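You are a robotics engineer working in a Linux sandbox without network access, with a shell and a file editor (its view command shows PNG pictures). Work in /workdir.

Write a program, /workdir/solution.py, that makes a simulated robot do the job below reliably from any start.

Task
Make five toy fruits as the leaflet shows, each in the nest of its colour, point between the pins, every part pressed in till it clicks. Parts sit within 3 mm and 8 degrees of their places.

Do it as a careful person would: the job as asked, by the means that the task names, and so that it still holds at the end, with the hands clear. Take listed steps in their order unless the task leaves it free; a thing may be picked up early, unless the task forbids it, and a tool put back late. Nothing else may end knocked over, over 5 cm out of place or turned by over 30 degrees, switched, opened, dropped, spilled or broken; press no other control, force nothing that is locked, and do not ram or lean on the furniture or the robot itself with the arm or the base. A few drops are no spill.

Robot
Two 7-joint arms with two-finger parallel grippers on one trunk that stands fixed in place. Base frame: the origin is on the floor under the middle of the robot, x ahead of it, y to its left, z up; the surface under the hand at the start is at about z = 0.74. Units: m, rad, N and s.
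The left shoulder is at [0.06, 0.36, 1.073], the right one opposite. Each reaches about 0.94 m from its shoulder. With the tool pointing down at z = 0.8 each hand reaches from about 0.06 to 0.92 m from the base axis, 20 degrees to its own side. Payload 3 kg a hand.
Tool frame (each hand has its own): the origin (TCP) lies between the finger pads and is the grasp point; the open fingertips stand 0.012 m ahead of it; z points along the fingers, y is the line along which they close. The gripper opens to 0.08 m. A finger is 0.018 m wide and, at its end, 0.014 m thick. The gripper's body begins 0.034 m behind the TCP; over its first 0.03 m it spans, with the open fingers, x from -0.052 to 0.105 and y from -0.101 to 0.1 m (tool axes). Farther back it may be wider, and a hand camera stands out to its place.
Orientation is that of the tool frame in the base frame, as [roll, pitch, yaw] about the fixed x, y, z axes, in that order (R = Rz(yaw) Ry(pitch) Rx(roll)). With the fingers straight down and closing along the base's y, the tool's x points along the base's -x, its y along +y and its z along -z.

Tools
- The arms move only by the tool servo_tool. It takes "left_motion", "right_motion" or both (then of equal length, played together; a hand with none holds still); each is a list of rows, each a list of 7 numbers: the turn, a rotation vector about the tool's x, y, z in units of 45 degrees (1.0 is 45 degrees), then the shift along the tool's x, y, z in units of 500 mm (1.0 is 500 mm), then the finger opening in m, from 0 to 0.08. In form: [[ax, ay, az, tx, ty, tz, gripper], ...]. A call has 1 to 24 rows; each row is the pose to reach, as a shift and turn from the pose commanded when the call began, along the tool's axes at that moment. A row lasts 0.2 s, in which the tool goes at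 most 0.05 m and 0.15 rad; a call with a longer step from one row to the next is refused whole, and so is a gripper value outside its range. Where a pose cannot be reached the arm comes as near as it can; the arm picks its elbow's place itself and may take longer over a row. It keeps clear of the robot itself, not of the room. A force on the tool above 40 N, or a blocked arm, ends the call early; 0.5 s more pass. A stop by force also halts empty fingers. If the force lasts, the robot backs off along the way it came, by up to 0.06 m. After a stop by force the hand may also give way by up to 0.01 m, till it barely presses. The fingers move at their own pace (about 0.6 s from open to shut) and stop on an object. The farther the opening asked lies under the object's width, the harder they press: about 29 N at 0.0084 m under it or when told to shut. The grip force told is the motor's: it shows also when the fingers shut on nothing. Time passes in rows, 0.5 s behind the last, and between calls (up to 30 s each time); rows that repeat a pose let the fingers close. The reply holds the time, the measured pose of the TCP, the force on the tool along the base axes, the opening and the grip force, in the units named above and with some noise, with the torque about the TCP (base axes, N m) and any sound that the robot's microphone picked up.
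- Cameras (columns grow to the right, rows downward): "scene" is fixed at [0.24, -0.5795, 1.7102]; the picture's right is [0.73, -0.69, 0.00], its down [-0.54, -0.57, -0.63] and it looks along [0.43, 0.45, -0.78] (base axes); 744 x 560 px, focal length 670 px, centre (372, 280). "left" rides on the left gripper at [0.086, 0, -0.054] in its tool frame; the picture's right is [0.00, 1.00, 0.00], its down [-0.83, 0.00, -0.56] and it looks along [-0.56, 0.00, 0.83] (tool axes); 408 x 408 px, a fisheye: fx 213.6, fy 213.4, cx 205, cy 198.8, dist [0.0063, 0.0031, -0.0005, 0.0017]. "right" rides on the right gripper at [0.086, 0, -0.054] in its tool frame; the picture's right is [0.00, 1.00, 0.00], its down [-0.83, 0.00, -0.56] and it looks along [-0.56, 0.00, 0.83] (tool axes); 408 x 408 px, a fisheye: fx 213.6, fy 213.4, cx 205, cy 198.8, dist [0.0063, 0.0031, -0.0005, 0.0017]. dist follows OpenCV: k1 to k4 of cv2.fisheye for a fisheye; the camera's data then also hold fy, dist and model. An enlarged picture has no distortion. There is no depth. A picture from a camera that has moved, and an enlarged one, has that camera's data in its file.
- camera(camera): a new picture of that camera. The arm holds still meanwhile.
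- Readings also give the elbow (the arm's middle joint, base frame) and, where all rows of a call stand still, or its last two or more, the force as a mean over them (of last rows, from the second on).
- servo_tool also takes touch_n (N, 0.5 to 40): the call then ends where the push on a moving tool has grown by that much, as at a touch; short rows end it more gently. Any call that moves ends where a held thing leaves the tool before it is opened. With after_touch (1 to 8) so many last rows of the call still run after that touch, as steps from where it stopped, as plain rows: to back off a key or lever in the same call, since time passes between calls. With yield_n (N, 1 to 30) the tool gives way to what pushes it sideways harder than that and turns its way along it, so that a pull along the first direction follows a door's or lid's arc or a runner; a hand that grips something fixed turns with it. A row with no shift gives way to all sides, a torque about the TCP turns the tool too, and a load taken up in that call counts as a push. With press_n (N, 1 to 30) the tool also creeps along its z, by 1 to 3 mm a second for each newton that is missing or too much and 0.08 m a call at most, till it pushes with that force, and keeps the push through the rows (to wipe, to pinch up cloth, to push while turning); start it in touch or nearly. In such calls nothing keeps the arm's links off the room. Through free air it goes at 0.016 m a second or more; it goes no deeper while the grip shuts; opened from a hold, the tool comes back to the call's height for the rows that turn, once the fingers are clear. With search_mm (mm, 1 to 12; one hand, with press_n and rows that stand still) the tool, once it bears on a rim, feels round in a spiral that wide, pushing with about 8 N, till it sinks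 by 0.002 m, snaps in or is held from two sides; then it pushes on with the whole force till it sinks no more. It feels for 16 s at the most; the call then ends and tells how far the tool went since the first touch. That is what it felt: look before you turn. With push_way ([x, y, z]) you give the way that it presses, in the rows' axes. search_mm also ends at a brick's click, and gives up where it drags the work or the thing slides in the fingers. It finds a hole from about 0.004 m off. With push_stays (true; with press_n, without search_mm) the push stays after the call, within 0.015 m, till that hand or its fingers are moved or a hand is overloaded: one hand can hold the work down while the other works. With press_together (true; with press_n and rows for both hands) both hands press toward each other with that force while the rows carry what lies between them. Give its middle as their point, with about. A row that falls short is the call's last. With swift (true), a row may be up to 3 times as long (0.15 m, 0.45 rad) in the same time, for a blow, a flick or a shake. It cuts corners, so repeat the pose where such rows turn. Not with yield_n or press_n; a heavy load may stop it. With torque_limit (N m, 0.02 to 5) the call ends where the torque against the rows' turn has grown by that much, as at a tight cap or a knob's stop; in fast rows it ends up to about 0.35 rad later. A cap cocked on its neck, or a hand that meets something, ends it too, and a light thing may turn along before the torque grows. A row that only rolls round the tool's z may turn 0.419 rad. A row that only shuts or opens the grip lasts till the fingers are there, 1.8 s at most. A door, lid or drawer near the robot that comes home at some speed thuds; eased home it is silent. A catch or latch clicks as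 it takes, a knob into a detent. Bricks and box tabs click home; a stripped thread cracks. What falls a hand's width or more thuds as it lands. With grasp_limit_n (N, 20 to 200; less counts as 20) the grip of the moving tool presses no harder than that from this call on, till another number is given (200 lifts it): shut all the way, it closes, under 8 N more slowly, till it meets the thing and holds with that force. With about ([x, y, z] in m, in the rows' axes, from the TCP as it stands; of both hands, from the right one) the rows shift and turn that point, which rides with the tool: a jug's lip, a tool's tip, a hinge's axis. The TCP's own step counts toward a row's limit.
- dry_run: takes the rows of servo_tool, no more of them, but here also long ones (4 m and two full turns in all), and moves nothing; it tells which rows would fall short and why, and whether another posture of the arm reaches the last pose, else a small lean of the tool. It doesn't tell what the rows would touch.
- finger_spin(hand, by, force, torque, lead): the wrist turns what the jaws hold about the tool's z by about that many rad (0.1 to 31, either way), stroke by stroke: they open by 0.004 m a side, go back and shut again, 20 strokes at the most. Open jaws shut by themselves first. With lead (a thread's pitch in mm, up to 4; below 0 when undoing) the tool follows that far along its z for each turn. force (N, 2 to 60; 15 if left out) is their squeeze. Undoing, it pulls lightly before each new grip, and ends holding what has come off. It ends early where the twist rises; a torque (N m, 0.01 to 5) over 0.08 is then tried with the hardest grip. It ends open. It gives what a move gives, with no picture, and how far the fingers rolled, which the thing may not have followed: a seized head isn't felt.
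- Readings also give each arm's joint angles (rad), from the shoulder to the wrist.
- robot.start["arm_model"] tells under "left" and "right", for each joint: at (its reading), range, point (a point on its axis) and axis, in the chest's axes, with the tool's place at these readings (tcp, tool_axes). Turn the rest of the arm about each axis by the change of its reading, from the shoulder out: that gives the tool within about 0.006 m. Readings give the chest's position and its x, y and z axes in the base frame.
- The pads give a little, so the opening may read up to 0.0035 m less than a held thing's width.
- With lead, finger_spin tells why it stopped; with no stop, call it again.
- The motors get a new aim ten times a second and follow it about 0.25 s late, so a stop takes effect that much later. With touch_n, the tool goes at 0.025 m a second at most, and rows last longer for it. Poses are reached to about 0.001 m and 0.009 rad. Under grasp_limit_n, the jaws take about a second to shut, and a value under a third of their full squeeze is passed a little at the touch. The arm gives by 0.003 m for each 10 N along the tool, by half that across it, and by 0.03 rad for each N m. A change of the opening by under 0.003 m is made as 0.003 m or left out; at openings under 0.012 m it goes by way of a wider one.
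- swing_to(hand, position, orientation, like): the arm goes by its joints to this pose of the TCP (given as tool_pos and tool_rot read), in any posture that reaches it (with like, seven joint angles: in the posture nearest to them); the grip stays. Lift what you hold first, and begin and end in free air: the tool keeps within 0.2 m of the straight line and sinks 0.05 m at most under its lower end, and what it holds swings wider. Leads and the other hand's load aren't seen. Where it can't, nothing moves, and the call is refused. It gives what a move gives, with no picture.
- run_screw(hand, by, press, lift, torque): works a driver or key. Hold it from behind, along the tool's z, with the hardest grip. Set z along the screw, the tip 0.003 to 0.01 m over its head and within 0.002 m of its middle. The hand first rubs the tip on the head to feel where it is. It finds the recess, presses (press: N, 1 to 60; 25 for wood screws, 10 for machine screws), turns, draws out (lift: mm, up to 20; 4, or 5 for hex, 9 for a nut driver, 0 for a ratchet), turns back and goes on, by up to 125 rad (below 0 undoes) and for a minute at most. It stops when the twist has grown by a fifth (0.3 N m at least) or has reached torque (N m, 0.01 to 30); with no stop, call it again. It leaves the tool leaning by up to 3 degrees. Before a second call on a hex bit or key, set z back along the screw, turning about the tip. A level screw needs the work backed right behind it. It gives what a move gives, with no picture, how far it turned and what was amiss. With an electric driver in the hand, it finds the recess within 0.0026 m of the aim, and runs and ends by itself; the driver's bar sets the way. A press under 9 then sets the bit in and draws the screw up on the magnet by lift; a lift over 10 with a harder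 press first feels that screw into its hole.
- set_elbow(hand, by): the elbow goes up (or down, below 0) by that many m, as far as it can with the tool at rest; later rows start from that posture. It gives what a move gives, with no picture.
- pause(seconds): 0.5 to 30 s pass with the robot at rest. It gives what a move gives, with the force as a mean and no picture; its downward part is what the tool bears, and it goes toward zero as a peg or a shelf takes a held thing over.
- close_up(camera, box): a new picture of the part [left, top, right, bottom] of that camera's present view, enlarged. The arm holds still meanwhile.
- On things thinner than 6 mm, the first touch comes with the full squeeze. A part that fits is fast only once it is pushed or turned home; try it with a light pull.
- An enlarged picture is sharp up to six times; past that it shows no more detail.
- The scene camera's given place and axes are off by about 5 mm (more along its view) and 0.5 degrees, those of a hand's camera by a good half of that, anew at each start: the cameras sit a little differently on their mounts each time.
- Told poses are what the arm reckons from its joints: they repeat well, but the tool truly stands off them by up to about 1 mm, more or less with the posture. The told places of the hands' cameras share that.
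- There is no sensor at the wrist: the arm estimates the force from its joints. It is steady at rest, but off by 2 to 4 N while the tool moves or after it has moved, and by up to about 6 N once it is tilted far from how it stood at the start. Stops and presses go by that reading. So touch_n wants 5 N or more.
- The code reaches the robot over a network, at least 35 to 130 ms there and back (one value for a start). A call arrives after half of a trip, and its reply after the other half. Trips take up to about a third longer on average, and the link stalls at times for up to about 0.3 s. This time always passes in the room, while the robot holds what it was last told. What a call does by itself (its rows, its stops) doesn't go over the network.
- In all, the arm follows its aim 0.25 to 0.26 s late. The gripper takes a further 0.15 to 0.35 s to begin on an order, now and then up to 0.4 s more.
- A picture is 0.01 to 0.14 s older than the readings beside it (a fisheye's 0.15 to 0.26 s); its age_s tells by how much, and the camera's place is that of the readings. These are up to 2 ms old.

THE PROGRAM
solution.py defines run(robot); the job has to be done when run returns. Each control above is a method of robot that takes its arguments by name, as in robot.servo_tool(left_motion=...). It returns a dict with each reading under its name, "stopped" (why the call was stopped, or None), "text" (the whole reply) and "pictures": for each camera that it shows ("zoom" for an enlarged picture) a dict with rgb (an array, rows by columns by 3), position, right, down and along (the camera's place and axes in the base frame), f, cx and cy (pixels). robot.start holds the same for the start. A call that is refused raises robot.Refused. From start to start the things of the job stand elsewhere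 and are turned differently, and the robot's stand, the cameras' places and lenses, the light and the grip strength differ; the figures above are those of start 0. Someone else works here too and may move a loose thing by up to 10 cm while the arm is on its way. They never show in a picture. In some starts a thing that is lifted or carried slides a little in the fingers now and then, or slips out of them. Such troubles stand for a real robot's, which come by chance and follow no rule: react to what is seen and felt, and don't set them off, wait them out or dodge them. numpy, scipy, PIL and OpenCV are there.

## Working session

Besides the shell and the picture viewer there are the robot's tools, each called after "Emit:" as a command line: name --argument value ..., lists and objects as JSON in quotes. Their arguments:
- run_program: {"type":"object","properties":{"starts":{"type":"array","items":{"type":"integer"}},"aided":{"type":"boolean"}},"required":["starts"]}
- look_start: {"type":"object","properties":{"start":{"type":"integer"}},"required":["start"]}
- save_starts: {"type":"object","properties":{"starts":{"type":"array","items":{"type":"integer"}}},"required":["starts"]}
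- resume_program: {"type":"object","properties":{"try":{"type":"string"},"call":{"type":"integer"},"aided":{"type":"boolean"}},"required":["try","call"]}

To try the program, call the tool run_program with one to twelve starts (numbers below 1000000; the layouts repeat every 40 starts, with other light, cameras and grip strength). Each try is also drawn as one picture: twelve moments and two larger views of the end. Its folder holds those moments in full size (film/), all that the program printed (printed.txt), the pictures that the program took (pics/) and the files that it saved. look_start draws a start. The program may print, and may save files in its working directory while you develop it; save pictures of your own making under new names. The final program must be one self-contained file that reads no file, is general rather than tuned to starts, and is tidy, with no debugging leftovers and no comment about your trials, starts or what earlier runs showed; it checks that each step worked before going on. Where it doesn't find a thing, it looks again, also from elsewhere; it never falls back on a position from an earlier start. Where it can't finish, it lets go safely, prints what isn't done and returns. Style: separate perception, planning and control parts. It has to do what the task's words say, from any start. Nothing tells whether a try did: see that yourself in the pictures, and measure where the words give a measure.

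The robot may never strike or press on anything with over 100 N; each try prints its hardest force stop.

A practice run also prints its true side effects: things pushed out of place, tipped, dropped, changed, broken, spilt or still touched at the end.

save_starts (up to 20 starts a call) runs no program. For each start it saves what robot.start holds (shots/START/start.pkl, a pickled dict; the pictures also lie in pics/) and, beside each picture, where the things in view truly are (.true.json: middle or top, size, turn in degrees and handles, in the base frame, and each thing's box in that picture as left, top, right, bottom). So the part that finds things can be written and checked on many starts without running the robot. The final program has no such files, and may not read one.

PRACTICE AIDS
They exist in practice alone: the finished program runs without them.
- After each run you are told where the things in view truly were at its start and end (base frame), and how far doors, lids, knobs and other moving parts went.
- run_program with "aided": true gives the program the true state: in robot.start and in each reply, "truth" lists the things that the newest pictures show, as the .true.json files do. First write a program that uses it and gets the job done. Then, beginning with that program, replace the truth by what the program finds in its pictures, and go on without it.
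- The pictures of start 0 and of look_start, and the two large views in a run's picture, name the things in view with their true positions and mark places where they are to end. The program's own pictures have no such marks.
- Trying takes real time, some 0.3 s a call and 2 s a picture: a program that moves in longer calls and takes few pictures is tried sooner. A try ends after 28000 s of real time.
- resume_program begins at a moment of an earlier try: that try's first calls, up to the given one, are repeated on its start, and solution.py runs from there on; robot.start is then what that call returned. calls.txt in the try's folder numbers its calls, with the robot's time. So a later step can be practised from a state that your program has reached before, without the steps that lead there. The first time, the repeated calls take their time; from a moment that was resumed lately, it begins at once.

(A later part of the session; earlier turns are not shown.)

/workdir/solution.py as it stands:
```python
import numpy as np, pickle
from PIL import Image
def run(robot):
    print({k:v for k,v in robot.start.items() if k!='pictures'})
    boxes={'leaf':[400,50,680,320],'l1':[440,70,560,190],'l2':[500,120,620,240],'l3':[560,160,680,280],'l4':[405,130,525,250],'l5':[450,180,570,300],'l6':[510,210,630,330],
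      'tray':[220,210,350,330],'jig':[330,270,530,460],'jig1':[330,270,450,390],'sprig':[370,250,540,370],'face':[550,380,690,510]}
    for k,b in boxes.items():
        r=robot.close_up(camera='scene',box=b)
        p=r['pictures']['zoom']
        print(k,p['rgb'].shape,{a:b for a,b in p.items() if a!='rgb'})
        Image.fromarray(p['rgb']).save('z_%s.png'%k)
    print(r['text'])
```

View /tmp/sc0.png

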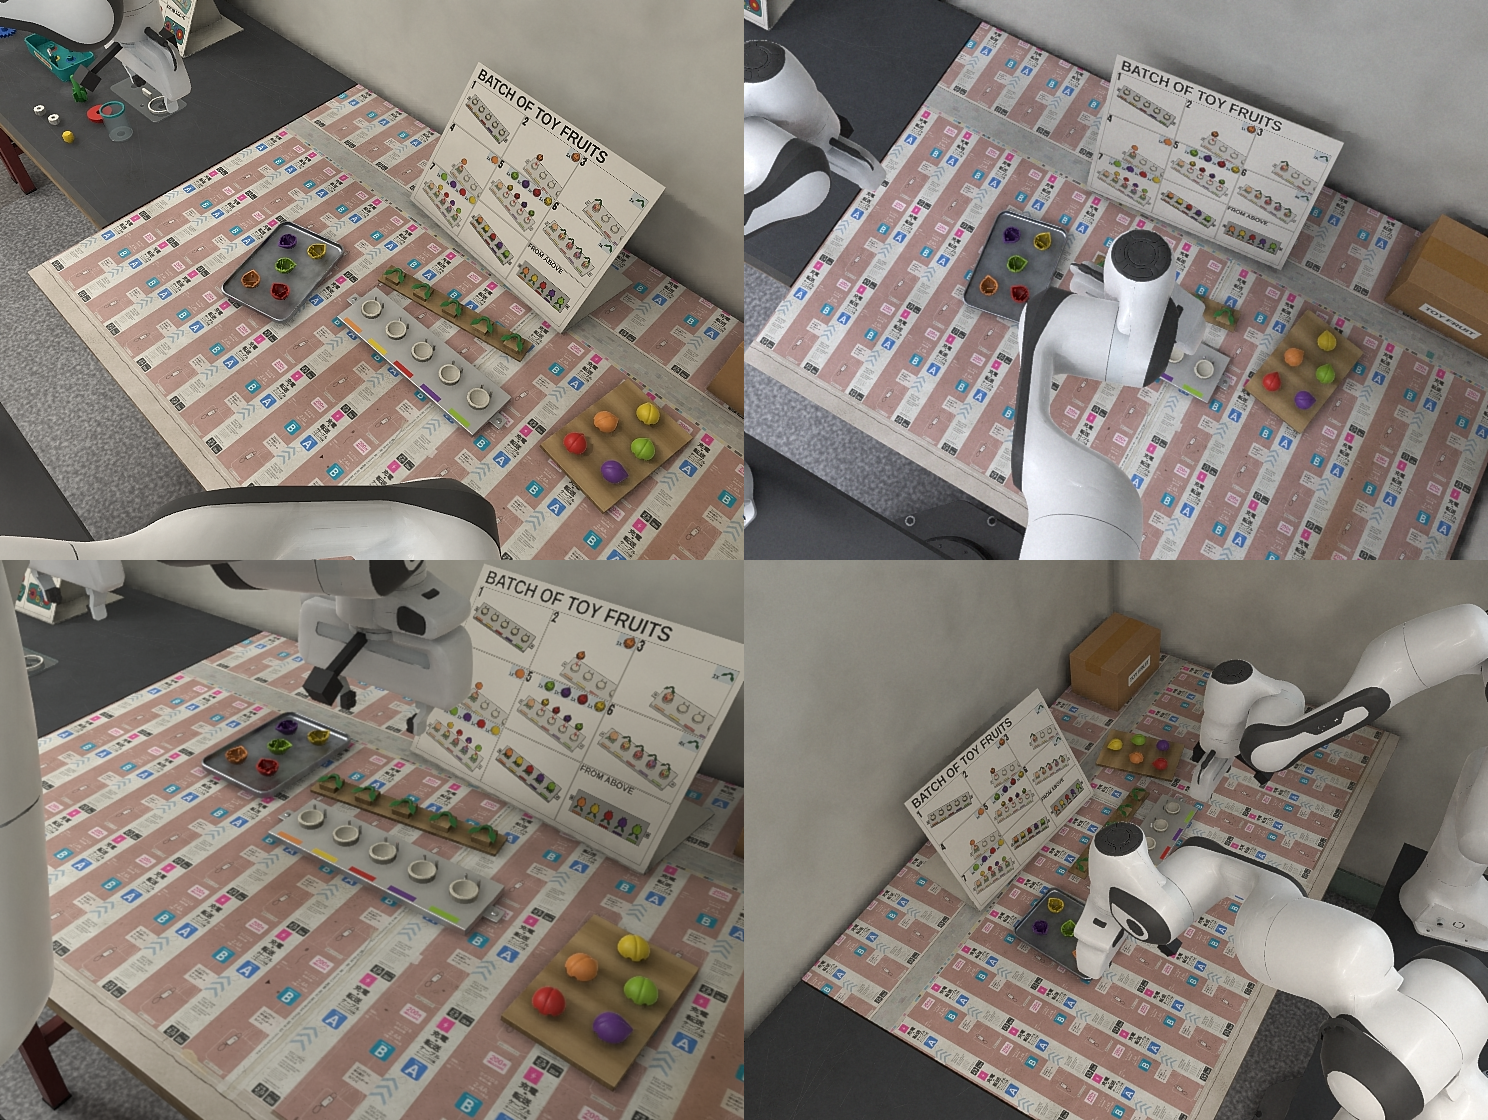

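View /tmp/sc1.png

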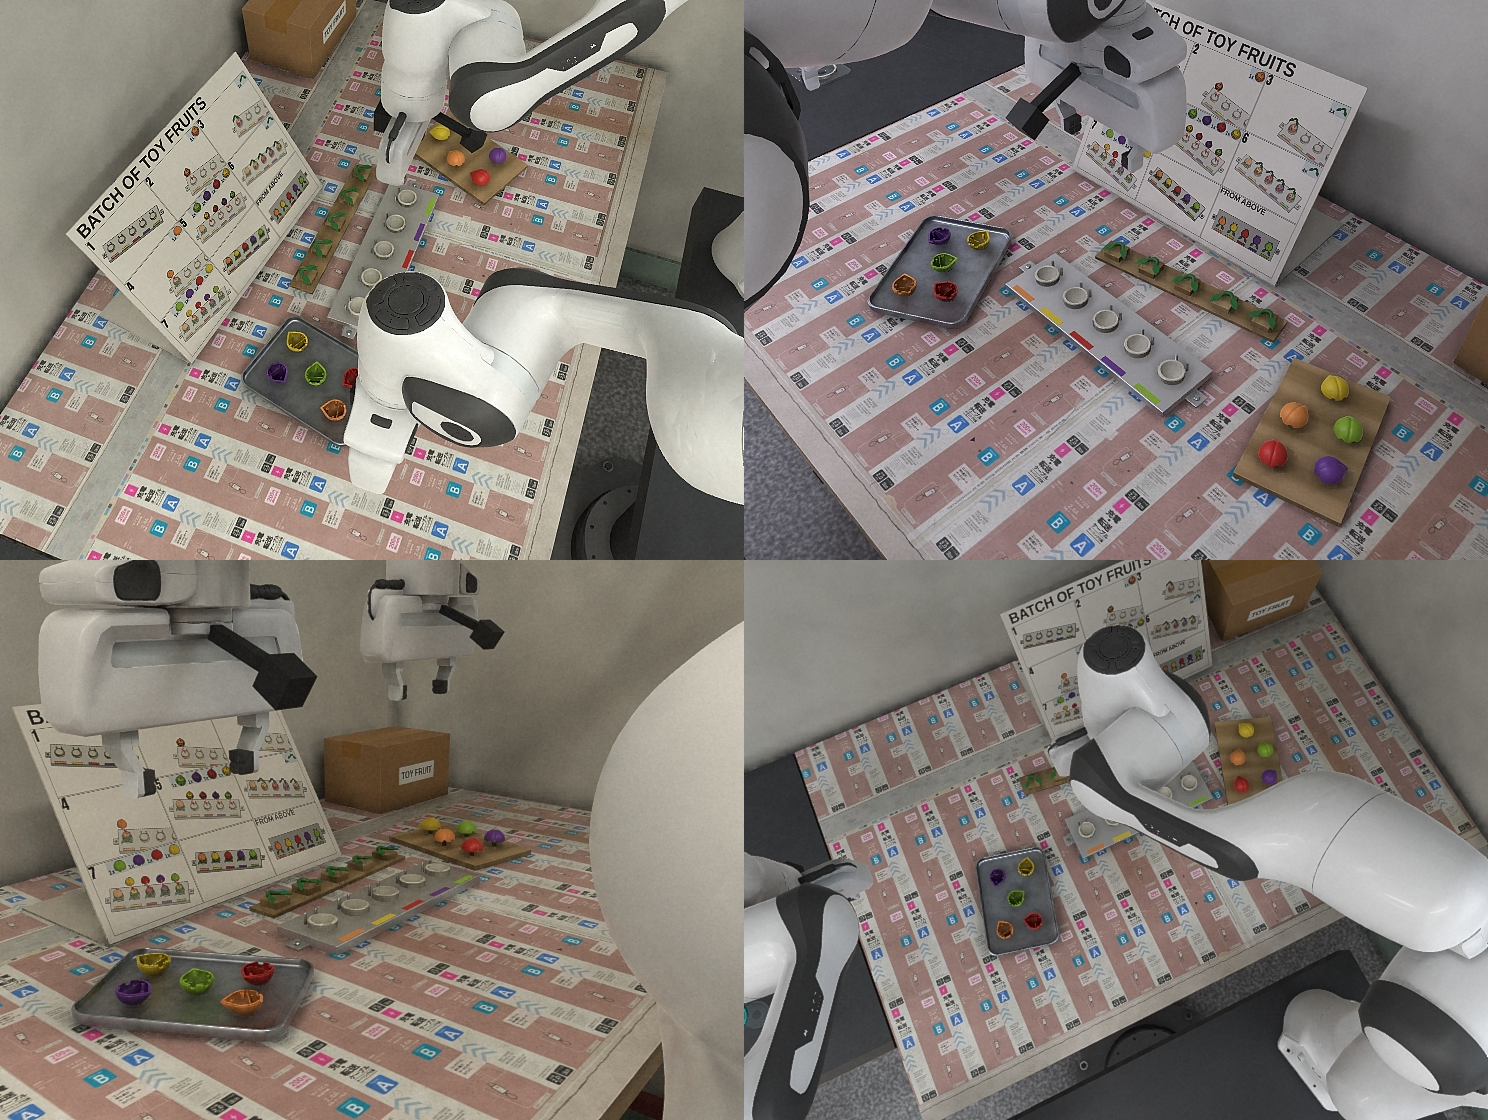

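View /tmp/sc2.png

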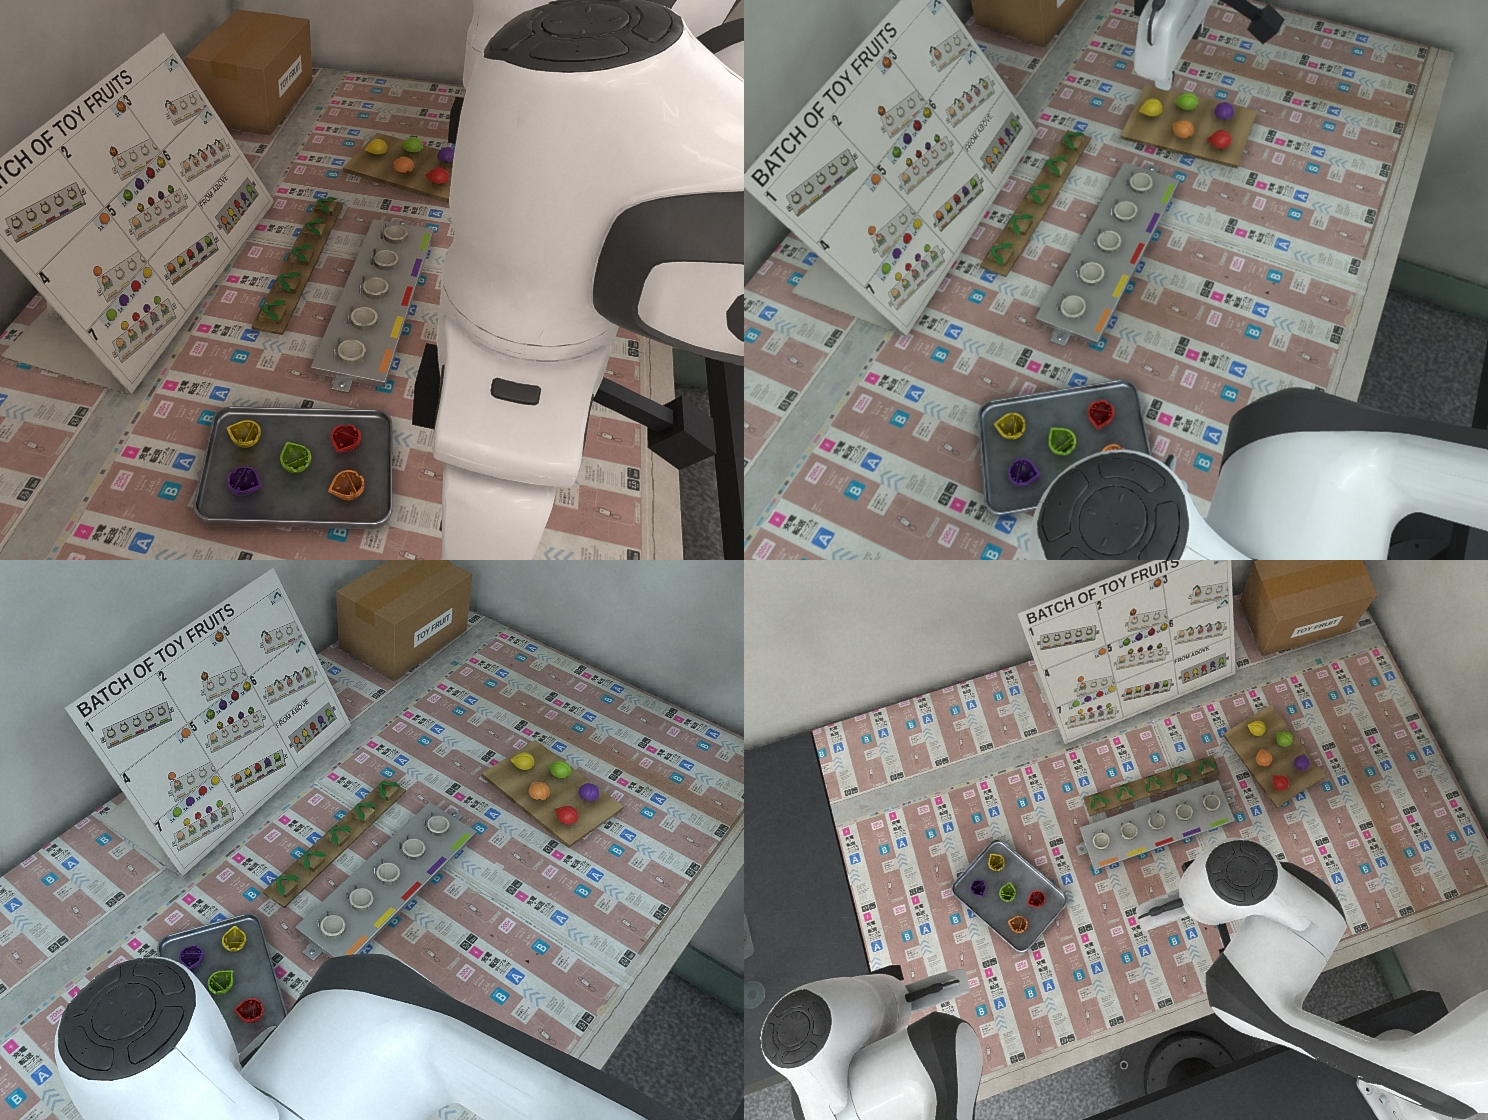

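View /tmp/sc3.png

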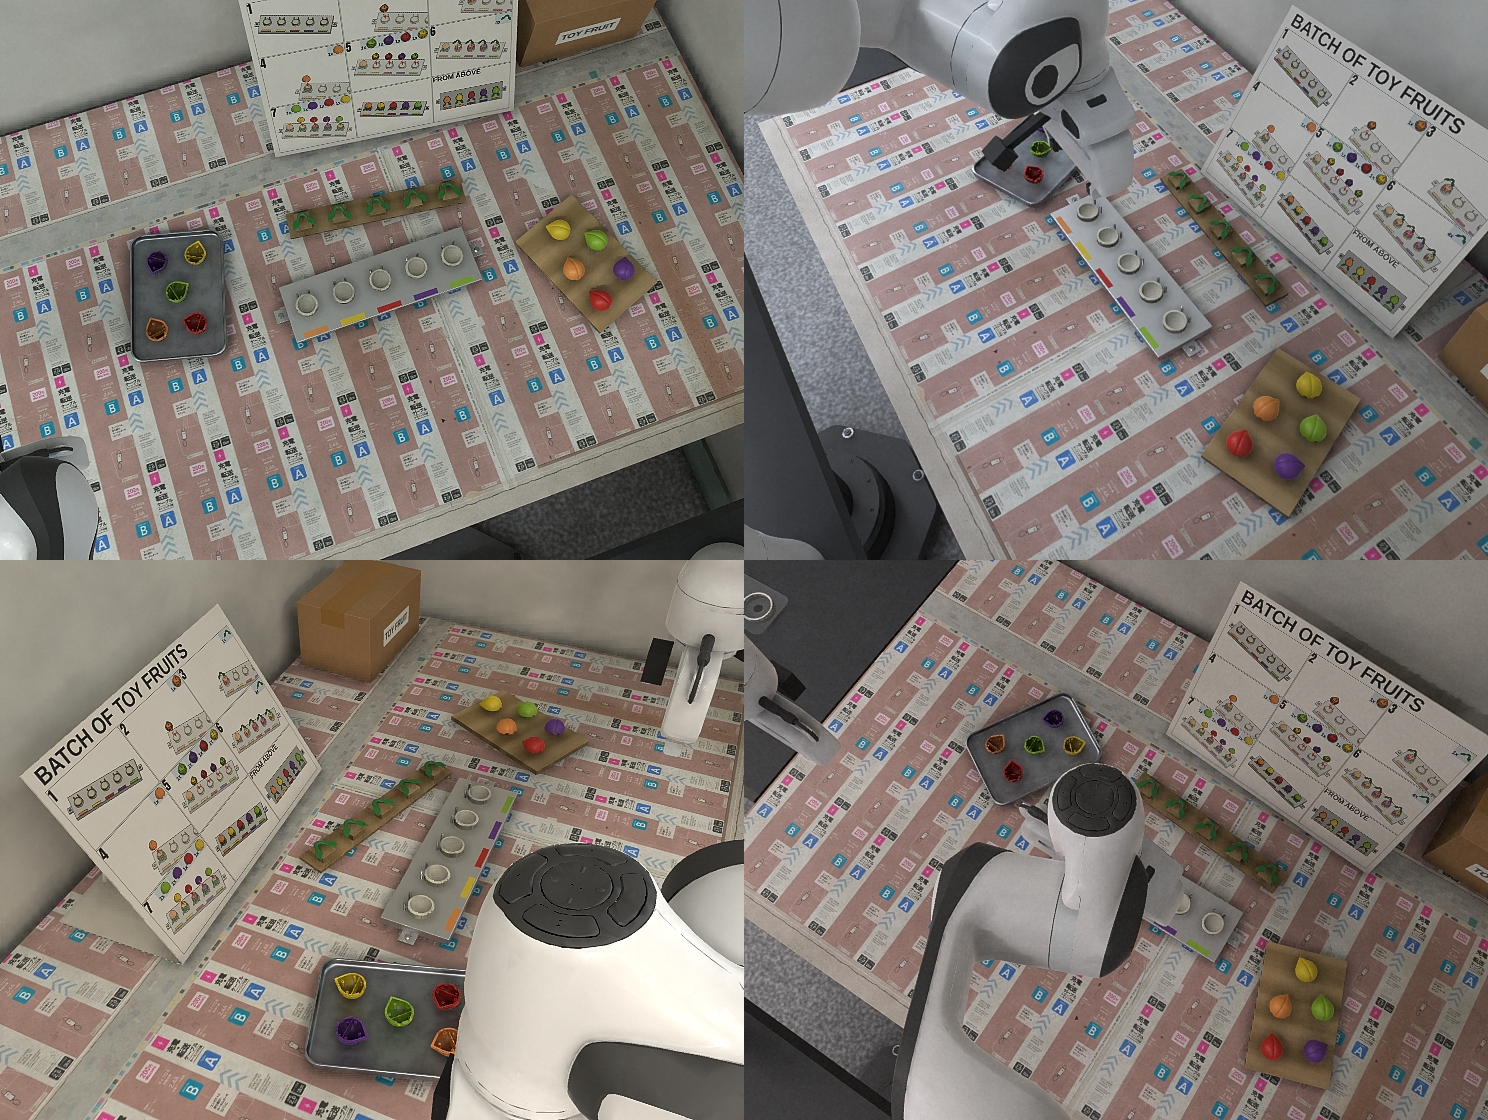

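View /tmp/sc4.png

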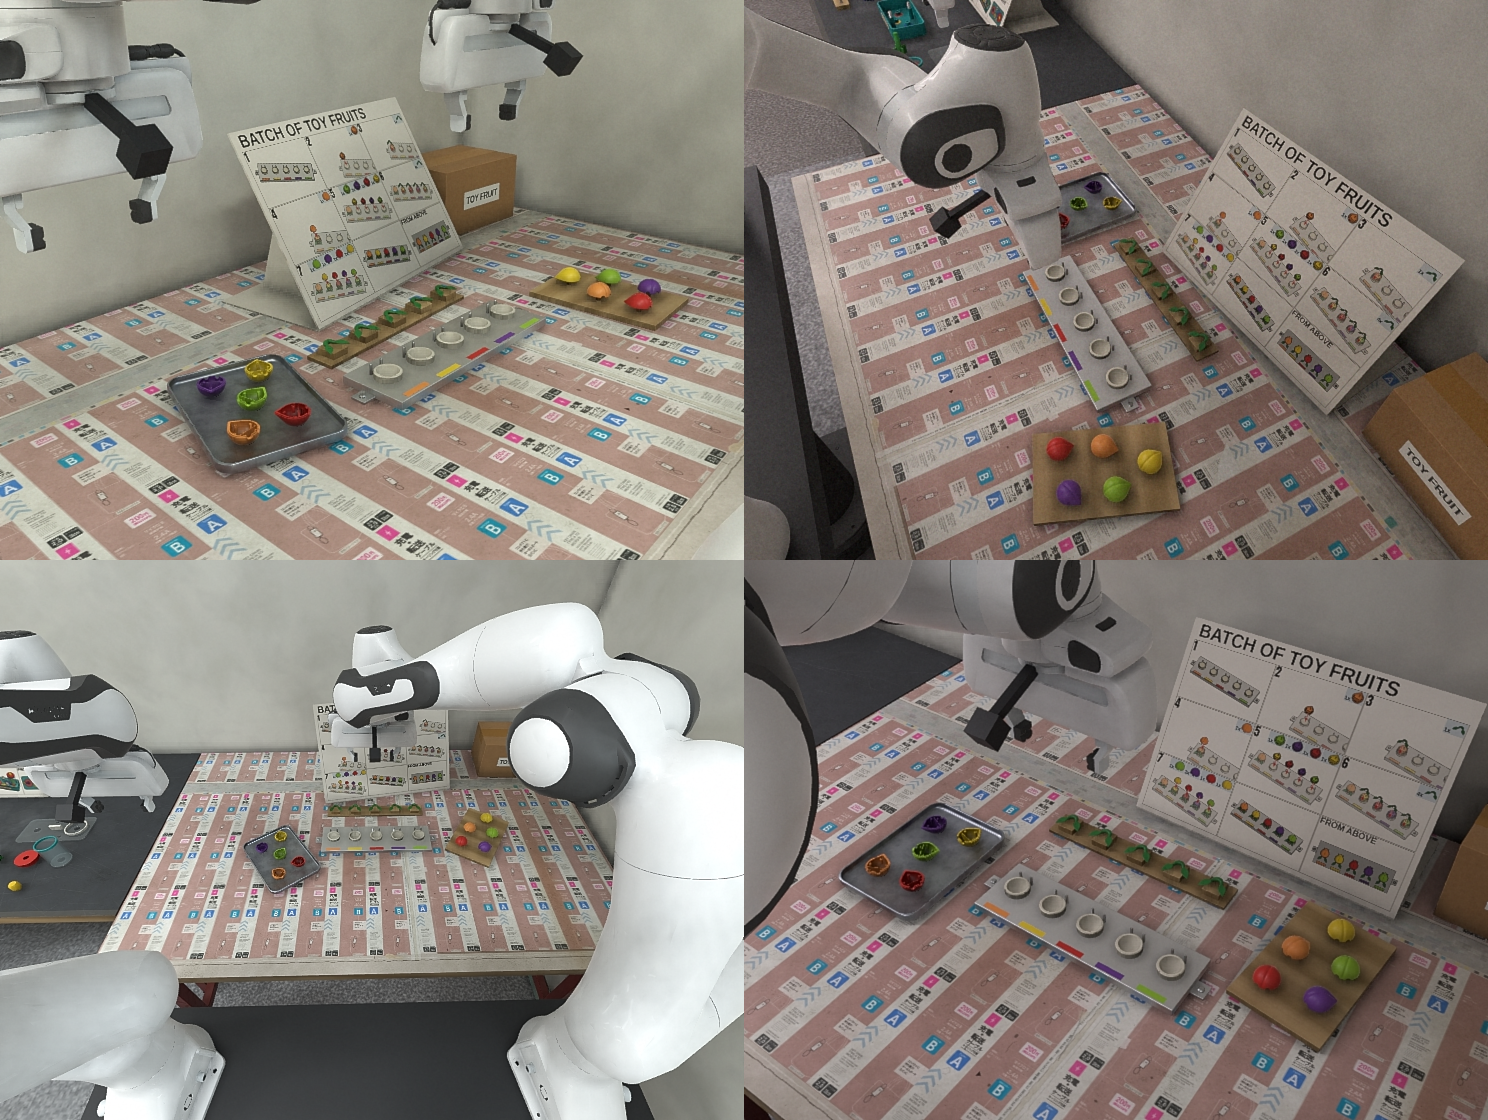

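```bash
cd /workdir && cat > /tmp/m.py <<'EOF'
import pickle, numpy as np, json
for i in range(20):
    s=pickle.load(open(f'shots/{i}/start.pkl','rb'))
    T={}
    for c in ['scene','left','right']:
        for t in json.load(open(f'shots/{i}/pics/000_{c}.true.json'))['things']:
            T[(t['name'],tuple(t['centre']))]=t
    print(i,'L',s['left_tool_pos'],'R',s['right_tool_pos'],s['left_tool_rot'],s['right_tool_rot'],s['chest position'], s['chest axes'][0])
    for kind in ['back','face','sprig','tray']:
        print('    ',kind,' '.join('%s(%.3f,%.3f,%.3f|%d|%d)'%(t['name'][:3],*t['centre'],t['yaw'],t['tilt']) for k,t in sorted(T.items()) if kind in k[0]))
    o=[k for k in T if not any(a in k[0] for a in ['back','face','sprig','tray'])]
    if o: print(o)
EOF
python3 /tmp/m.py
```

```text
0 L [0.6125, 0.3189, 1.0778] R [0.3963, -0.6115, 1.0091] [-3.141, 0.0, 3.142] [3.142, 0.0, -3.14] [0.0001, -0.0002, 1.073] [1.0, -0.0002, 0.0]
     back gre(0.680,0.123,0.752|-135|0) ora(0.614,0.143,0.752|-50|0) pur(0.719,0.169,0.752|85|0) red(0.633,0.086,0.752|-5|0) yel(0.747,0.110,0.752|-90|0)
     face gre(0.839,-0.537,0.768|-83|0) ora(0.836,-0.474,0.768|-118|0) pur(0.775,-0.529,0.768|-148|0) red(0.774,-0.461,0.768|-88|0) yel(0.895,-0.510,0.768|-63|0)
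     sprig dar(0.813,-0.034,0.758|-76|6) dar(0.823,-0.094,0.758|-87|6) dar(0.834,-0.156,0.758|-78|6) dar(0.844,-0.218,0.758|-72|6) dar(0.854,-0.278,0.758|-83|6)
     tray sma(0.676,0.125,0.747|15|0)
1 L [0.6058, 0.3361, 1.0851] R [0.6188, -0.1858, 1.0624] [3.142, 0.0, 3.141] [3.14, 0.0, 3.138] [0.0001, -0.0001, 1.073] [1.0, 0.0, 0.0]
     back gre(0.685,0.102,0.752|-140|0) ora(0.621,0.127,0.752|-55|0) pur(0.728,0.143,0.752|80|0) red(0.636,0.069,0.752|-10|0) yel(0.751,0.082,0.752|-95|0)
     face gre(0.777,-0.508,0.768|-87|0) ora(0.778,-0.445,0.768|-122|0) pur(0.713,-0.496,0.768|-152|0) red(0.716,-0.428,0.768|-92|0) yel(0.834,-0.484,0.768|-67|0)
     sprig dar(0.763,-0.050,0.758|-80|6) dar(0.769,-0.111,0.758|-91|6) dar(0.776,-0.173,0.758|-82|6) dar(0.782,-0.236,0.758|-76|6) dar(0.788,-0.296,0.758|-87|6) spr(0.776,-0.173,0.748|-84|0)
     tray 
2 L [0.5945, 0.3082, 1.0205] R [0.6459, -0.1521, 0.9875] [-3.141, 0.0, -3.138] [-3.142, 0.0, 3.142] [-0.0001, 0.0001, 1.073] [1.0, 0.0, 0.0]
     back gre(0.791,0.155,0.752|-151|0) ora(0.733,0.192,0.752|-66|0) pur(0.841,0.187,0.752|69|0) red(0.736,0.132,0.752|-21|0) yel(0.852,0.123,0.752|-106|0)
     face gre(0.651,-0.493,0.768|-80|0) ora(0.644,-0.430,0.768|-115|0) pur(0.586,-0.489,0.768|-145|0) red(0.580,-0.421,0.768|-85|0) yel(0.705,-0.462,0.768|-60|0)
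     sprig dar(0.766,0.026,0.758|-80|6) dar(0.772,-0.034,0.758|-91|6) dar(0.779,-0.097,0.758|-82|6) dar(0.786,-0.159,0.758|-76|6) dar(0.792,-0.219,0.758|-87|6) spr(0.779,-0.097,0.748|-84|0)
     tray 
3 L [0.5229, 0.2162, 1.0355] R [0.5454, -0.2247, 1.004] [3.141, 0.0, -3.142] [3.141, 0.0, 3.139] [-0.0001, 0.0, 1.0731] [1.0, -0.0002, 0.0]
     back gre(0.712,0.099,0.752|-155|0) ora(0.657,0.139,0.752|-70|0) pur(0.765,0.128,0.752|65|0) red(0.656,0.079,0.752|-25|0) yel(0.771,0.064,0.752|-110|0)
     face gre(0.857,-0.466,0.768|-62|0) ora(0.831,-0.408,0.768|-97|0) pur(0.794,-0.481,0.768|-127|0) red(0.768,-0.418,0.768|-67|0) yel(0.899,-0.420,0.768|-42|0)
     sprig dar(0.772,-0.308,0.758|-94|6) dar(0.774,-0.248,0.758|-83|6) dar(0.775,-0.185,0.758|-89|6) dar(0.777,-0.122,0.758|-98|6) dar(0.778,-0.061,0.758|-87|6) spr(0.775,-0.185,0.748|-91|0)
     tray 
4 L [0.5182, 0.26, 1.0099] R [0.6459, -0.1562, 0.9989] [-3.141, 0.0, 3.141] [-3.141, 0.0, 3.142] [-0.0001, -0.0001, 1.073] [1.0, 0.0, 0.0]
     back gre(0.694,0.129,0.752|-163|0) ora(0.645,0.177,0.752|-78|0) pur(0.750,0.151,0.752|57|0) red(0.636,0.117,0.752|-33|0) yel(0.747,0.086,0.752|-118|0)
     face gre(0.607,-0.441,0.768|-99|0) ora(0.621,-0.379,0.768|-134|0) pur(0.547,-0.416,0.768|-164|0) red(0.564,-0.350,0.768|-104|0) yel(0.668,-0.430,0.768|-79|0)
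     sprig dar(0.776,-0.288,0.758|-95|6) dar(0.778,-0.227,0.758|-84|6) dar(0.780,-0.164,0.758|-90|6) dar(0.782,-0.101,0.758|-99|6) dar(0.783,-0.041,0.758|-88|6) spr(0.780,-0.164,0.748|-92|0)
     tray 
5 L [0.5325, 0.3325, 1.012] R [0.6521, -0.1572, 1.0773] [-3.138, -0.003, -3.14] [-3.142, 0.0, 3.14] [-0.0, 0.0002, 1.0732] [1.0, -0.0002, 0.0]
     back gre(0.584,0.117,0.752|-120|0) ora(0.515,0.118,0.752|-35|0) pur(0.609,0.171,0.752|100|0) red(0.549,0.069,0.752|10|0) yel(0.652,0.122,0.752|-75|0)
     face gre(0.762,-0.468,0.768|-59|0) ora(0.733,-0.412,0.768|-94|0) pur(0.700,-0.487,0.768|-124|0) red(0.671,-0.426,0.768|-64|0) yel(0.802,-0.420,0.768|-39|0)
     sprig dar(0.788,-0.040,0.758|-75|6) dar(0.800,-0.099,0.758|-86|6) dar(0.813,-0.161,0.758|-77|6) dar(0.825,-0.223,0.758|-71|6) dar(0.837,-0.282,0.758|-82|6)
     tray sma(0.579,0.118,0.747|30|0)
6 L [0.4841, 0.2797, 1.0094] R [0.6086, -0.1792, 1.0232] [-3.141, 0.0, 3.141] [3.141, 0.0, -3.14] [0.0001, 0.0, 1.0731] [1.0, -0.0002, 0.0]
     back gre(0.623,0.182,0.752|-121|0) ora(0.555,0.185,0.752|-36|0) pur(0.650,0.236,0.752|99|0) red(0.588,0.134,0.752|9|0) yel(0.692,0.186,0.752|-76|0)
     face gre(0.697,-0.450,0.768|-88|0) ora(0.698,-0.387,0.768|-123|0) pur(0.633,-0.437,0.768|-153|0) red(0.637,-0.369,0.768|-93|0) yel(0.755,-0.427,0.768|-68|0)
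     sprig dar(0.729,-0.034,0.758|-84|6) dar(0.731,-0.094,0.758|-95|6) dar(0.734,-0.158,0.758|-86|6) dar(0.736,-0.220,0.758|-80|6) dar(0.738,-0.281,0.758|-91|6) spr(0.734,-0.157,0.748|-88|0)
     tray 
7 L [0.6047, 0.319, 1.0613] R [0.6394, -0.1875, 1.0585] [-3.141, 0.0, -3.142] [3.142, 0.0, 3.14] [-0.0001, -0.0001, 1.073] [1.0, -0.0002, 0.0]
     back gre(0.554,0.083,0.752|-164|0) ora(0.506,0.132,0.752|-79|0) pur(0.611,0.104,0.752|56|0) red(0.496,0.072,0.752|-34|0) yel(0.607,0.039,0.752|-119|0)
     face gre(0.622,-0.546,0.768|-95|0) ora(0.632,-0.484,0.768|-130|0) pur(0.561,-0.526,0.768|-160|0) red(0.573,-0.459,0.768|-100|0) yel(0.683,-0.531,0.768|-75|0)
     sprig dar(0.747,-0.293,0.758|-100|6) dar(0.755,-0.233,0.758|-89|6) dar(0.763,-0.171,0.758|-95|6) dar(0.771,-0.108,0.758|-104|6) dar(0.779,-0.048,0.758|-93|6) spr(0.763,-0.170,0.748|-97|0)
     tray 
8 L [0.4323, 0.3355, 1.0653] R [0.4798, -0.0716, 1.005] [3.141, 0.0, -3.142] [3.141, 0.0, -3.141] [-0.0, 0.0001, 1.073] [1.0, -0.0002, 0.0]
     back gre(0.643,0.159,0.752|-137|0) ora(0.578,0.181,0.752|-52|0) pur(0.684,0.203,0.752|83|0) red(0.596,0.123,0.752|-7|0) yel(0.710,0.144,0.752|-92|0)
     face gre(0.653,-0.499,0.768|-87|0) ora(0.655,-0.436,0.768|-122|0) pur(0.589,-0.487,0.768|-152|0) red(0.593,-0.419,0.768|-92|0) yel(0.711,-0.476,0.768|-67|0)
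     sprig dar(0.747,-0.056,0.758|-86|6) dar(0.748,-0.180,0.758|-88|6) dar(0.748,-0.116,0.758|-97|6) dar(0.749,-0.303,0.758|-93|6) dar(0.749,-0.243,0.758|-82|6)
     tray sma(0.639,0.161,0.747|13|0)
9 L [0.4915, 0.3766, 1.0272] R [0.6629, -0.2055, 1.0742] [-3.14, 0.0, 3.14] [3.141, -0.001, 3.141] [0.0002, 0.0, 1.073] [1.0, -0.0002, 0.0]
     back gre(0.656,0.173,0.752|-117|0) ora(0.587,0.171,0.752|-32|0) pur(0.679,0.228,0.752|103|0) red(0.624,0.123,0.752|13|0) yel(0.724,0.182,0.752|-72|0)
     face gre(0.723,-0.450,0.768|-71|0) ora(0.706,-0.389,0.768|-106|0) pur(0.658,-0.456,0.768|-136|0) red(0.642,-0.390,0.768|-76|0) yel(0.771,-0.412,0.768|-51|0)
     sprig dar(0.864,-0.300,0.758|-93|6) dar(0.864,-0.239,0.758|-82|6) dar(0.864,-0.176,0.758|-88|6) dar(0.864,-0.113,0.758|-97|6) dar(0.864,-0.053,0.758|-86|6)
     tray sma(0.651,0.173,0.747|33|0)
10 L [0.4912, 0.4039, 1.0698] R [0.4183, -0.5785, 0.99] [3.14, -0.001, -3.139] [-3.142, 0.0, -3.141] [-0.0002, -0.0001, 1.0732] [1.0, -0.0002, 0.0]
     back gre(0.780,0.203,0.752|179|0) ora(0.748,0.264,0.752|-96|0) pur(0.840,0.207,0.752|39|0) red(0.721,0.210,0.752|-51|0) yel(0.818,0.146,0.752|-136|0)
     face gre(0.643,-0.434,0.768|-86|0) ora(0.643,-0.371,0.768|-121|0) pur(0.579,-0.422,0.768|-151|0) red(0.581,-0.355,0.768|-91|0) yel(0.700,-0.410,0.768|-66|0)
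     sprig dar(0.832,0.030,0.758|-84|6) dar(0.834,-0.030,0.758|-95|6) dar(0.836,-0.093,0.758|-86|6) dar(0.838,-0.156,0.758|-80|6) dar(0.839,-0.216,0.758|-91|6)
     tray 
[('peg board', (0.632, -0.398, 0.756))]
11 L [0.4847, 0.397, 1.0142] R [0.4812, -0.0617, 1.0182] [-3.14, 0.0, -3.141] [-3.14, 0.0, 3.141] [0.0, 0.0001, 1.0729] [1.0, 0.0, 0.0]
     back gre(0.638,0.255,0.752|-119|0) ora(0.569,0.256,0.752|-34|0) pur(0.664,0.309,0.752|101|0) red(0.604,0.206,0.752|11|0) yel(0.706,0.260,0.752|-74|0)
     face gre(0.757,-0.408,0.768|-62|0) ora(0.731,-0.350,0.768|-97|0) pur(0.694,-0.424,0.768|-127|0) red(0.668,-0.361,0.768|-67|0) yel(0.799,-0.362,0.768|-42|0)
     sprig dar(0.757,-0.228,0.758|-94|6) dar(0.757,-0.168,0.758|-83|6) dar(0.758,-0.105,0.758|-89|6) dar(0.759,-0.042,0.758|-98|6) dar(0.759,0.019,0.758|-87|6)
     tray sma(0.634,0.255,0.747|31|0)
12 L [0.5185, 0.4684, 1.0307] R [0.4371, -0.5445, 1.0627] [-3.141, 0.0, -3.142] [3.142, 0.0, -3.142] [0.0001, -0.0, 1.073] [1.0, 0.0, 0.0]
     back gre(0.765,0.277,0.752|-164|0) ora(0.716,0.326,0.752|-79|0) pur(0.821,0.298,0.752|56|0) red(0.706,0.267,0.752|-34|0) yel(0.817,0.233,0.752|-119|0)
     face gre(0.623,-0.388,0.768|-54|0) ora(0.590,-0.334,0.768|-89|0) pur(0.563,-0.412,0.768|-119|0) red(0.529,-0.354,0.768|-59|0) yel(0.659,-0.337,0.768|-34|0)
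     sprig dar(0.784,-0.194,0.758|-100|6) dar(0.791,-0.134,0.758|-89|6) dar(0.798,-0.071,0.758|-95|6) dar(0.806,-0.008,0.758|-104|6) dar(0.813,0.052,0.758|-93|6)
     tray 
[('peg board', (0.595, -0.363, 0.756))]
13 L [0.5381, 0.3534, 1.0434] R [0.6023, -0.1707, 1.0045] [3.142, 0.0, -3.142] [-3.141, 0.0, -3.142] [0.0, -0.0, 1.0732] [1.0, 0.0, 0.0]
     back gre(0.680,0.106,0.752|-127|0) ora(0.612,0.117,0.752|-42|0) pur(0.713,0.157,0.752|93|0) red(0.640,0.063,0.752|3|0) yel(0.749,0.102,0.752|-82|0)
     face gre(0.734,-0.541,0.768|-55|0) ora(0.701,-0.487,0.768|-90|0) pur(0.673,-0.564,0.768|-120|0) red(0.640,-0.505,0.768|-60|0) yel(0.770,-0.490,0.768|-35|0)
     sprig dar(0.835,-0.327,0.758|-95|6) dar(0.837,-0.267,0.758|-84|6) dar(0.840,-0.204,0.758|-90|6) dar(0.842,-0.141,0.758|-99|6) dar(0.845,-0.081,0.758|-88|6) spr(0.840,-0.204,0.748|-92|0)
     tray 
14 L [0.5207, 0.3267, 0.9881] R [0.4838, -0.2071, 1.0294] [3.141, 0.0, -3.141] [-3.141, 0.0, 3.141] [0.0001, -0.0001, 1.0731] [1.0, -0.0002, 0.0]
     back gre(0.690,0.102,0.752|-133|0) ora(0.624,0.119,0.752|-48|0) pur(0.728,0.149,0.752|87|0) red(0.646,0.063,0.752|-3|0) yel(0.758,0.092,0.752|-88|0)
     face gre(0.720,-0.550,0.768|-102|0) ora(0.738,-0.489,0.768|-137|0) pur(0.662,-0.521,0.768|-167|0) red(0.682,-0.457,0.768|-107|0) yel(0.782,-0.542,0.768|-82|0)
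     sprig dar(0.815,-0.341,0.758|-112|6) dar(0.834,-0.284,0.758|-101|6) dar(0.854,-0.224,0.758|-107|6) dar(0.874,-0.164,0.758|-116|6) dar(0.894,-0.107,0.758|-105|6)
     tray sma(0.686,0.104,0.747|17|0)
15 L [0.5341, 0.2828, 1.0511] R [0.5935, -0.152, 1.0204] [-3.14, 0.002, 3.142] [3.141, 0.0, 3.142] [0.0001, 0.0, 1.0728] [1.0, -0.0002, 0.0]
     back gre(0.779,0.110,0.752|180|0) ora(0.747,0.171,0.752|-95|0) pur(0.839,0.114,0.752|40|0) red(0.720,0.116,0.752|-50|0) yel(0.817,0.053,0.752|-135|0)
     face gre(0.652,-0.517,0.768|-57|0) ora(0.621,-0.462,0.768|-92|0) pur(0.591,-0.539,0.768|-122|0) red(0.559,-0.479,0.768|-62|0) yel(0.690,-0.468,0.768|-37|0)
     sprig dar(0.799,-0.344,0.758|-98|6) dar(0.805,-0.283,0.758|-87|6) dar(0.811,-0.221,0.758|-93|6) dar(0.816,-0.158,0.758|-102|6) dar(0.822,-0.098,0.758|-91|6) spr(0.811,-0.221,0.748|-95|0)
     tray 
16 L [0.6264, 0.2866, 1.0301] R [0.5805, -0.1779, 1.0576] [-3.141, 0.0, 3.141] [3.141, 0.0, 3.14] [0.0, -0.0001, 1.0731] [1.0, -0.0002, 0.0]
     back gre(0.701,0.086,0.752|-168|0) ora(0.656,0.139,0.752|-83|0) pur(0.758,0.103,0.752|52|0) red(0.641,0.080,0.752|-38|0) yel(0.750,0.038,0.752|-123|0)
     face gre(0.568,-0.518,0.768|-73|0) ora(0.554,-0.456,0.768|-108|0) pur(0.503,-0.521,0.768|-138|0) red(0.490,-0.455,0.768|-78|0) yel(0.619,-0.481,0.768|-53|0)
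     sprig dar(0.728,-0.068,0.758|-84|6) dar(0.730,-0.128,0.758|-95|6) dar(0.733,-0.192,0.758|-86|6) dar(0.735,-0.254,0.758|-80|6) dar(0.738,-0.315,0.758|-91|6) spr(0.733,-0.191,0.748|-88|0)
     tray 
17 L [0.5839, 0.272, 1.0923] R [0.5438, -0.2249, 0.9884] [3.14, 0.0, 3.138] [-3.141, 0.0, -3.141] [-0.0, -0.0, 1.0731] [1.0, -0.0002, 0.0]
     back gre(0.742,0.040,0.752|-147|0) ora(0.682,0.073,0.752|-62|0) pur(0.790,0.076,0.752|73|0) red(0.689,0.013,0.752|-17|0) yel(0.805,0.013,0.752|-102|0)
     face gre(0.544,-0.516,0.768|-96|0) ora(0.555,-0.454,0.768|-131|0) pur(0.483,-0.494,0.768|-161|0) red(0.497,-0.427,0.768|-101|0) yel(0.605,-0.502,0.768|-76|0)
     sprig dar(0.780,-0.108,0.758|-86|6) dar(0.781,-0.232,0.758|-88|6) dar(0.781,-0.169,0.758|-97|6) dar(0.782,-0.355,0.758|-93|6) dar(0.782,-0.295,0.758|-82|6) spr(0.781,-0.232,0.748|-90|0)
     tray 
18 L [0.4101, 0.4417, 1.079] R [0.6613, -0.0269, 1.0067] [-3.14, 0.0, -3.14] [-3.142, 0.0, 3.141] [0.0, 0.0, 1.073] [1.0, 0.0, 0.0]
     back gre(0.562,0.235,0.752|-115|0) ora(0.493,0.231,0.752|-30|0) pur(0.583,0.290,0.752|105|0) red(0.531,0.183,0.752|15|0) yel(0.629,0.245,0.752|-70|0)
     face gre(0.627,-0.374,0.768|-106|0) ora(0.649,-0.315,0.768|-141|0) pur(0.571,-0.341,0.768|-171|0) red(0.597,-0.279,0.768|-111|0) yel(0.689,-0.371,0.768|-86|0)
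     sprig dar(0.745,-0.158,0.758|-93|6) dar(0.745,-0.097,0.758|-82|6) dar(0.745,-0.034,0.758|-88|6) dar(0.745,0.029,0.758|-97|6) dar(0.745,0.089,0.758|-86|6) spr(0.745,-0.034,0.748|-90|0)
     tray 
19 L [0.4808, 0.3173, 1.0734] R [0.5622, -0.1997, 1.088] [3.14, 0.0, -3.14] [3.14, -0.002, 3.14] [0.0, -0.0, 1.073] [1.0, -0.0002, 0.0]
     back gre(0.607,0.097,0.752|-150|0) ora(0.548,0.132,0.752|-65|0) pur(0.657,0.130,0.752|70|0) red(0.553,0.072,0.752|-20|0) yel(0.669,0.067,0.752|-105|0)
     face gre(0.745,-0.490,0.768|-81|0) ora(0.740,-0.427,0.768|-116|0) pur(0.680,-0.484,0.768|-146|0) red(0.677,-0.416,0.768|-86|0) yel(0.800,-0.461,0.768|-61|0)
     sprig dar(0.780,-0.037,0.758|-85|6) dar(0.781,-0.098,0.758|-96|6) dar(0.782,-0.161,0.758|-87|6) dar(0.783,-0.224,0.758|-81|6) dar(0.784,-0.284,0.758|-92|6) spr(0.782,-0.161,0.748|-89|0)
     tray 
```

```bash
mkdir -p /workdir/dev && cd /workdir && cat > dev/base.py <<'EOF'
import numpy as np, pickle, cv2, time
from scipy.spatial.transform import Rotation as Rot
from PIL import Image
np.set_printoptions(precision=4, suppress=True, linewidth=160)
DOWN=np.diag([-1.,1.,-1.])
def Rz(a): return Rot.from_euler('z',a).as_matrix()
def Ry(a): return Rot.from_euler('y',a).as_matrix()
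def Rx(a): return Rot.from_euler('x',a).as_matrix()
rad=np.radians
class X:
    def __init__(s,robot):
        s.robot=robot; s.last=robot.start; s.grip={h:min(0.08,max(0,robot.start[h+'_opening'])) for h in('left','right')}; s.n=0
    def pose(s,h):
        return np.array(s.last[h+'_tool_pos']),Rot.from_euler('xyz',s.last[h+'_tool_rot']).as_matrix()
    def rep(s,h,tag=''):
        r=s.last
        extra=[l for l in r['text'].split('\n') if not l.startswith(('left_','right_','chest','time_s'))]
        print(tag,'t',r['time_s'],r[h+'_tool_pos'],r[h+'_tool_rot'],'F',r[h+'_wrist_force'],'T',r[h+'_torque'],'open',r[h+'_opening'],r[h+'_grip_force'],'stop',r['stopped'],extra)
    def move(s,h,p,R=None,grip=None,step=0.045,hold=1,**kw):
        p=np.array(p,float)
        if grip is not None: s.grip[h]=grip
        while True:
            p0,R0=s.pose(h)
            if R is None: R=R0
            d=R0.T@(p-p0); w=Rot.from_matrix(R0.T@R).as_rotvec()
            n=max(1,int(np.ceil(max(np.linalg.norm(d)/step,np.linalg.norm(w)/0.14))))
            m=min(n,24-hold)
            rows=[list(w*k/n/rad(45))+list(d*k/n/0.5)+[s.grip[h]] for k in range(1,m+1)]
            rows+= [rows[-1]]*hold
            s.last=s.robot.servo_tool(**{h+'_motion':[[float(v) for v in r] for r in rows]},**kw)
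            if m==n or s.last['stopped']: return s.last
    def go(s,h,p,R=None,**kw):
        s.move(h,p,R,**kw)
        if not s.last['stopped']: s.move(h,p,R)
    def jaws(s,h,g,**kw):
        s.grip[h]=g
        s.last=s.robot.servo_tool(**{h+'_motion':[[0,0,0,0,0,0,g]]*2},**kw)
    def keep(s,name,pic,h):
        Image.fromarray(pic['rgb']).save(name+'.png')
        d=dict(pic); d['state']={k:v for k,v in s.last.items() if k not in('pictures','arm_model')}; d['hand']=h
        pickle.dump(d,open(name+'.pkl','wb'))
    def cam(s,h,name):
        s.last=r=s.robot.camera(camera=h); s.keep(name,r['pictures'][h],h); return r['pictures'][h]
    def zoom(s,h,pt,half,name):
        p,R=s.pose(h)
        c=p+R@np.array([0.086,0,-0.054]); A=R@np.array([[0,1,0],[-0.8271,0,-0.562],[-0.562,0,0.8271]]).T
        v=A.T@(np.array(pt)-c); th=np.arctan2(np.hypot(*v[:2]),v[2]); u=v[:2]/np.hypot(*v[:2])*th*213.6+[205,198.8]
        box=[int(round(a)) for a in (u[0]-half,u[1]-half,u[0]+half,u[1]+half)]
        s.last=r=s.robot.close_up(camera=h,box=box); pic=r['pictures']['zoom']; s.keep(name,pic,h)
        return pic
    def szoom(s,pt,half,name):
        c=s.scene
        v=np.array([c['right'],c['down'],c['along']])@(np.array(pt)-c['position']); u=v[:2]/v[2]*c['f']+[c['cx'],c['cy']]
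        box=[int(round(a)) for a in (u[0]-half*1.33,u[1]-half,u[0]+half*1.33,u[1]+half)]
        s.last=r=s.robot.close_up(camera='scene',box=box); pic=r['pictures']['zoom']; s.keep(name,pic,'scene')
        return pic
def look_pose(pt,dist,yaw=0,elev=56):
    # tool pose whose camera axis meets pt at this distance and elevation
    R=Rz(yaw)@Ry(rad(elev-55.8))@DOWN
    along=R@np.array([-0.562,0,0.8271])
    return np.array(pt)-along*dist-R@np.array([0.086,0,-0.054]),R
EOF
cat > dev/e1.py <<'EOF'
def run(robot):
    x=X(robot)
    h='right'
    x.go(h,[0.60,-0.2,1.0],DOWN); x.rep(h)
    print(x.last['text']); print(x.last.keys(), x.last['pictures'].keys())
    x.cam(h,'r_over'); print(x.last['text'])
    x.go(h,[0.66,-0.2,0.88],DOWN); x.rep(h)
    x.cam(h,'r_over2')
    p=x.zoom(h,[0.72,-0.18,0.76],50,'r_z1'); print(x.last['text']); print({k:(v if k!='rgb' else v.shape) for k,v in p.items()})
    p=x.zoom(h,[0.834,-0.156,0.758],34,'r_z2'); print({k:(v if k!='rgb' else v.shape) for k,v in p.items()})
    h='left'
    x.go(h,[0.62,0.15,1.0],DOWN); x.rep(h)
    x.cam(h,'l_over')
    x.go(h,[0.68,0.123,0.81],DOWN); x.rep(h)
    x.cam(h,'l_over2')
    p=x.zoom(h,[0.68,0.123,0.755],40,'l_z1')
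    p=x.zoom(h,[0.633,0.086,0.755],45,'l_z2')
    p=x.zoom(h,[0.614,0.143,0.755],45,'l_z3')
    p=x.zoom(h,[0.747,0.11,0.755],34,'l_z4')
    print(x.last.get('truth'))
EOF
cat dev/base.py dev/e1.py > solution.py
```

```text
(no output)
```

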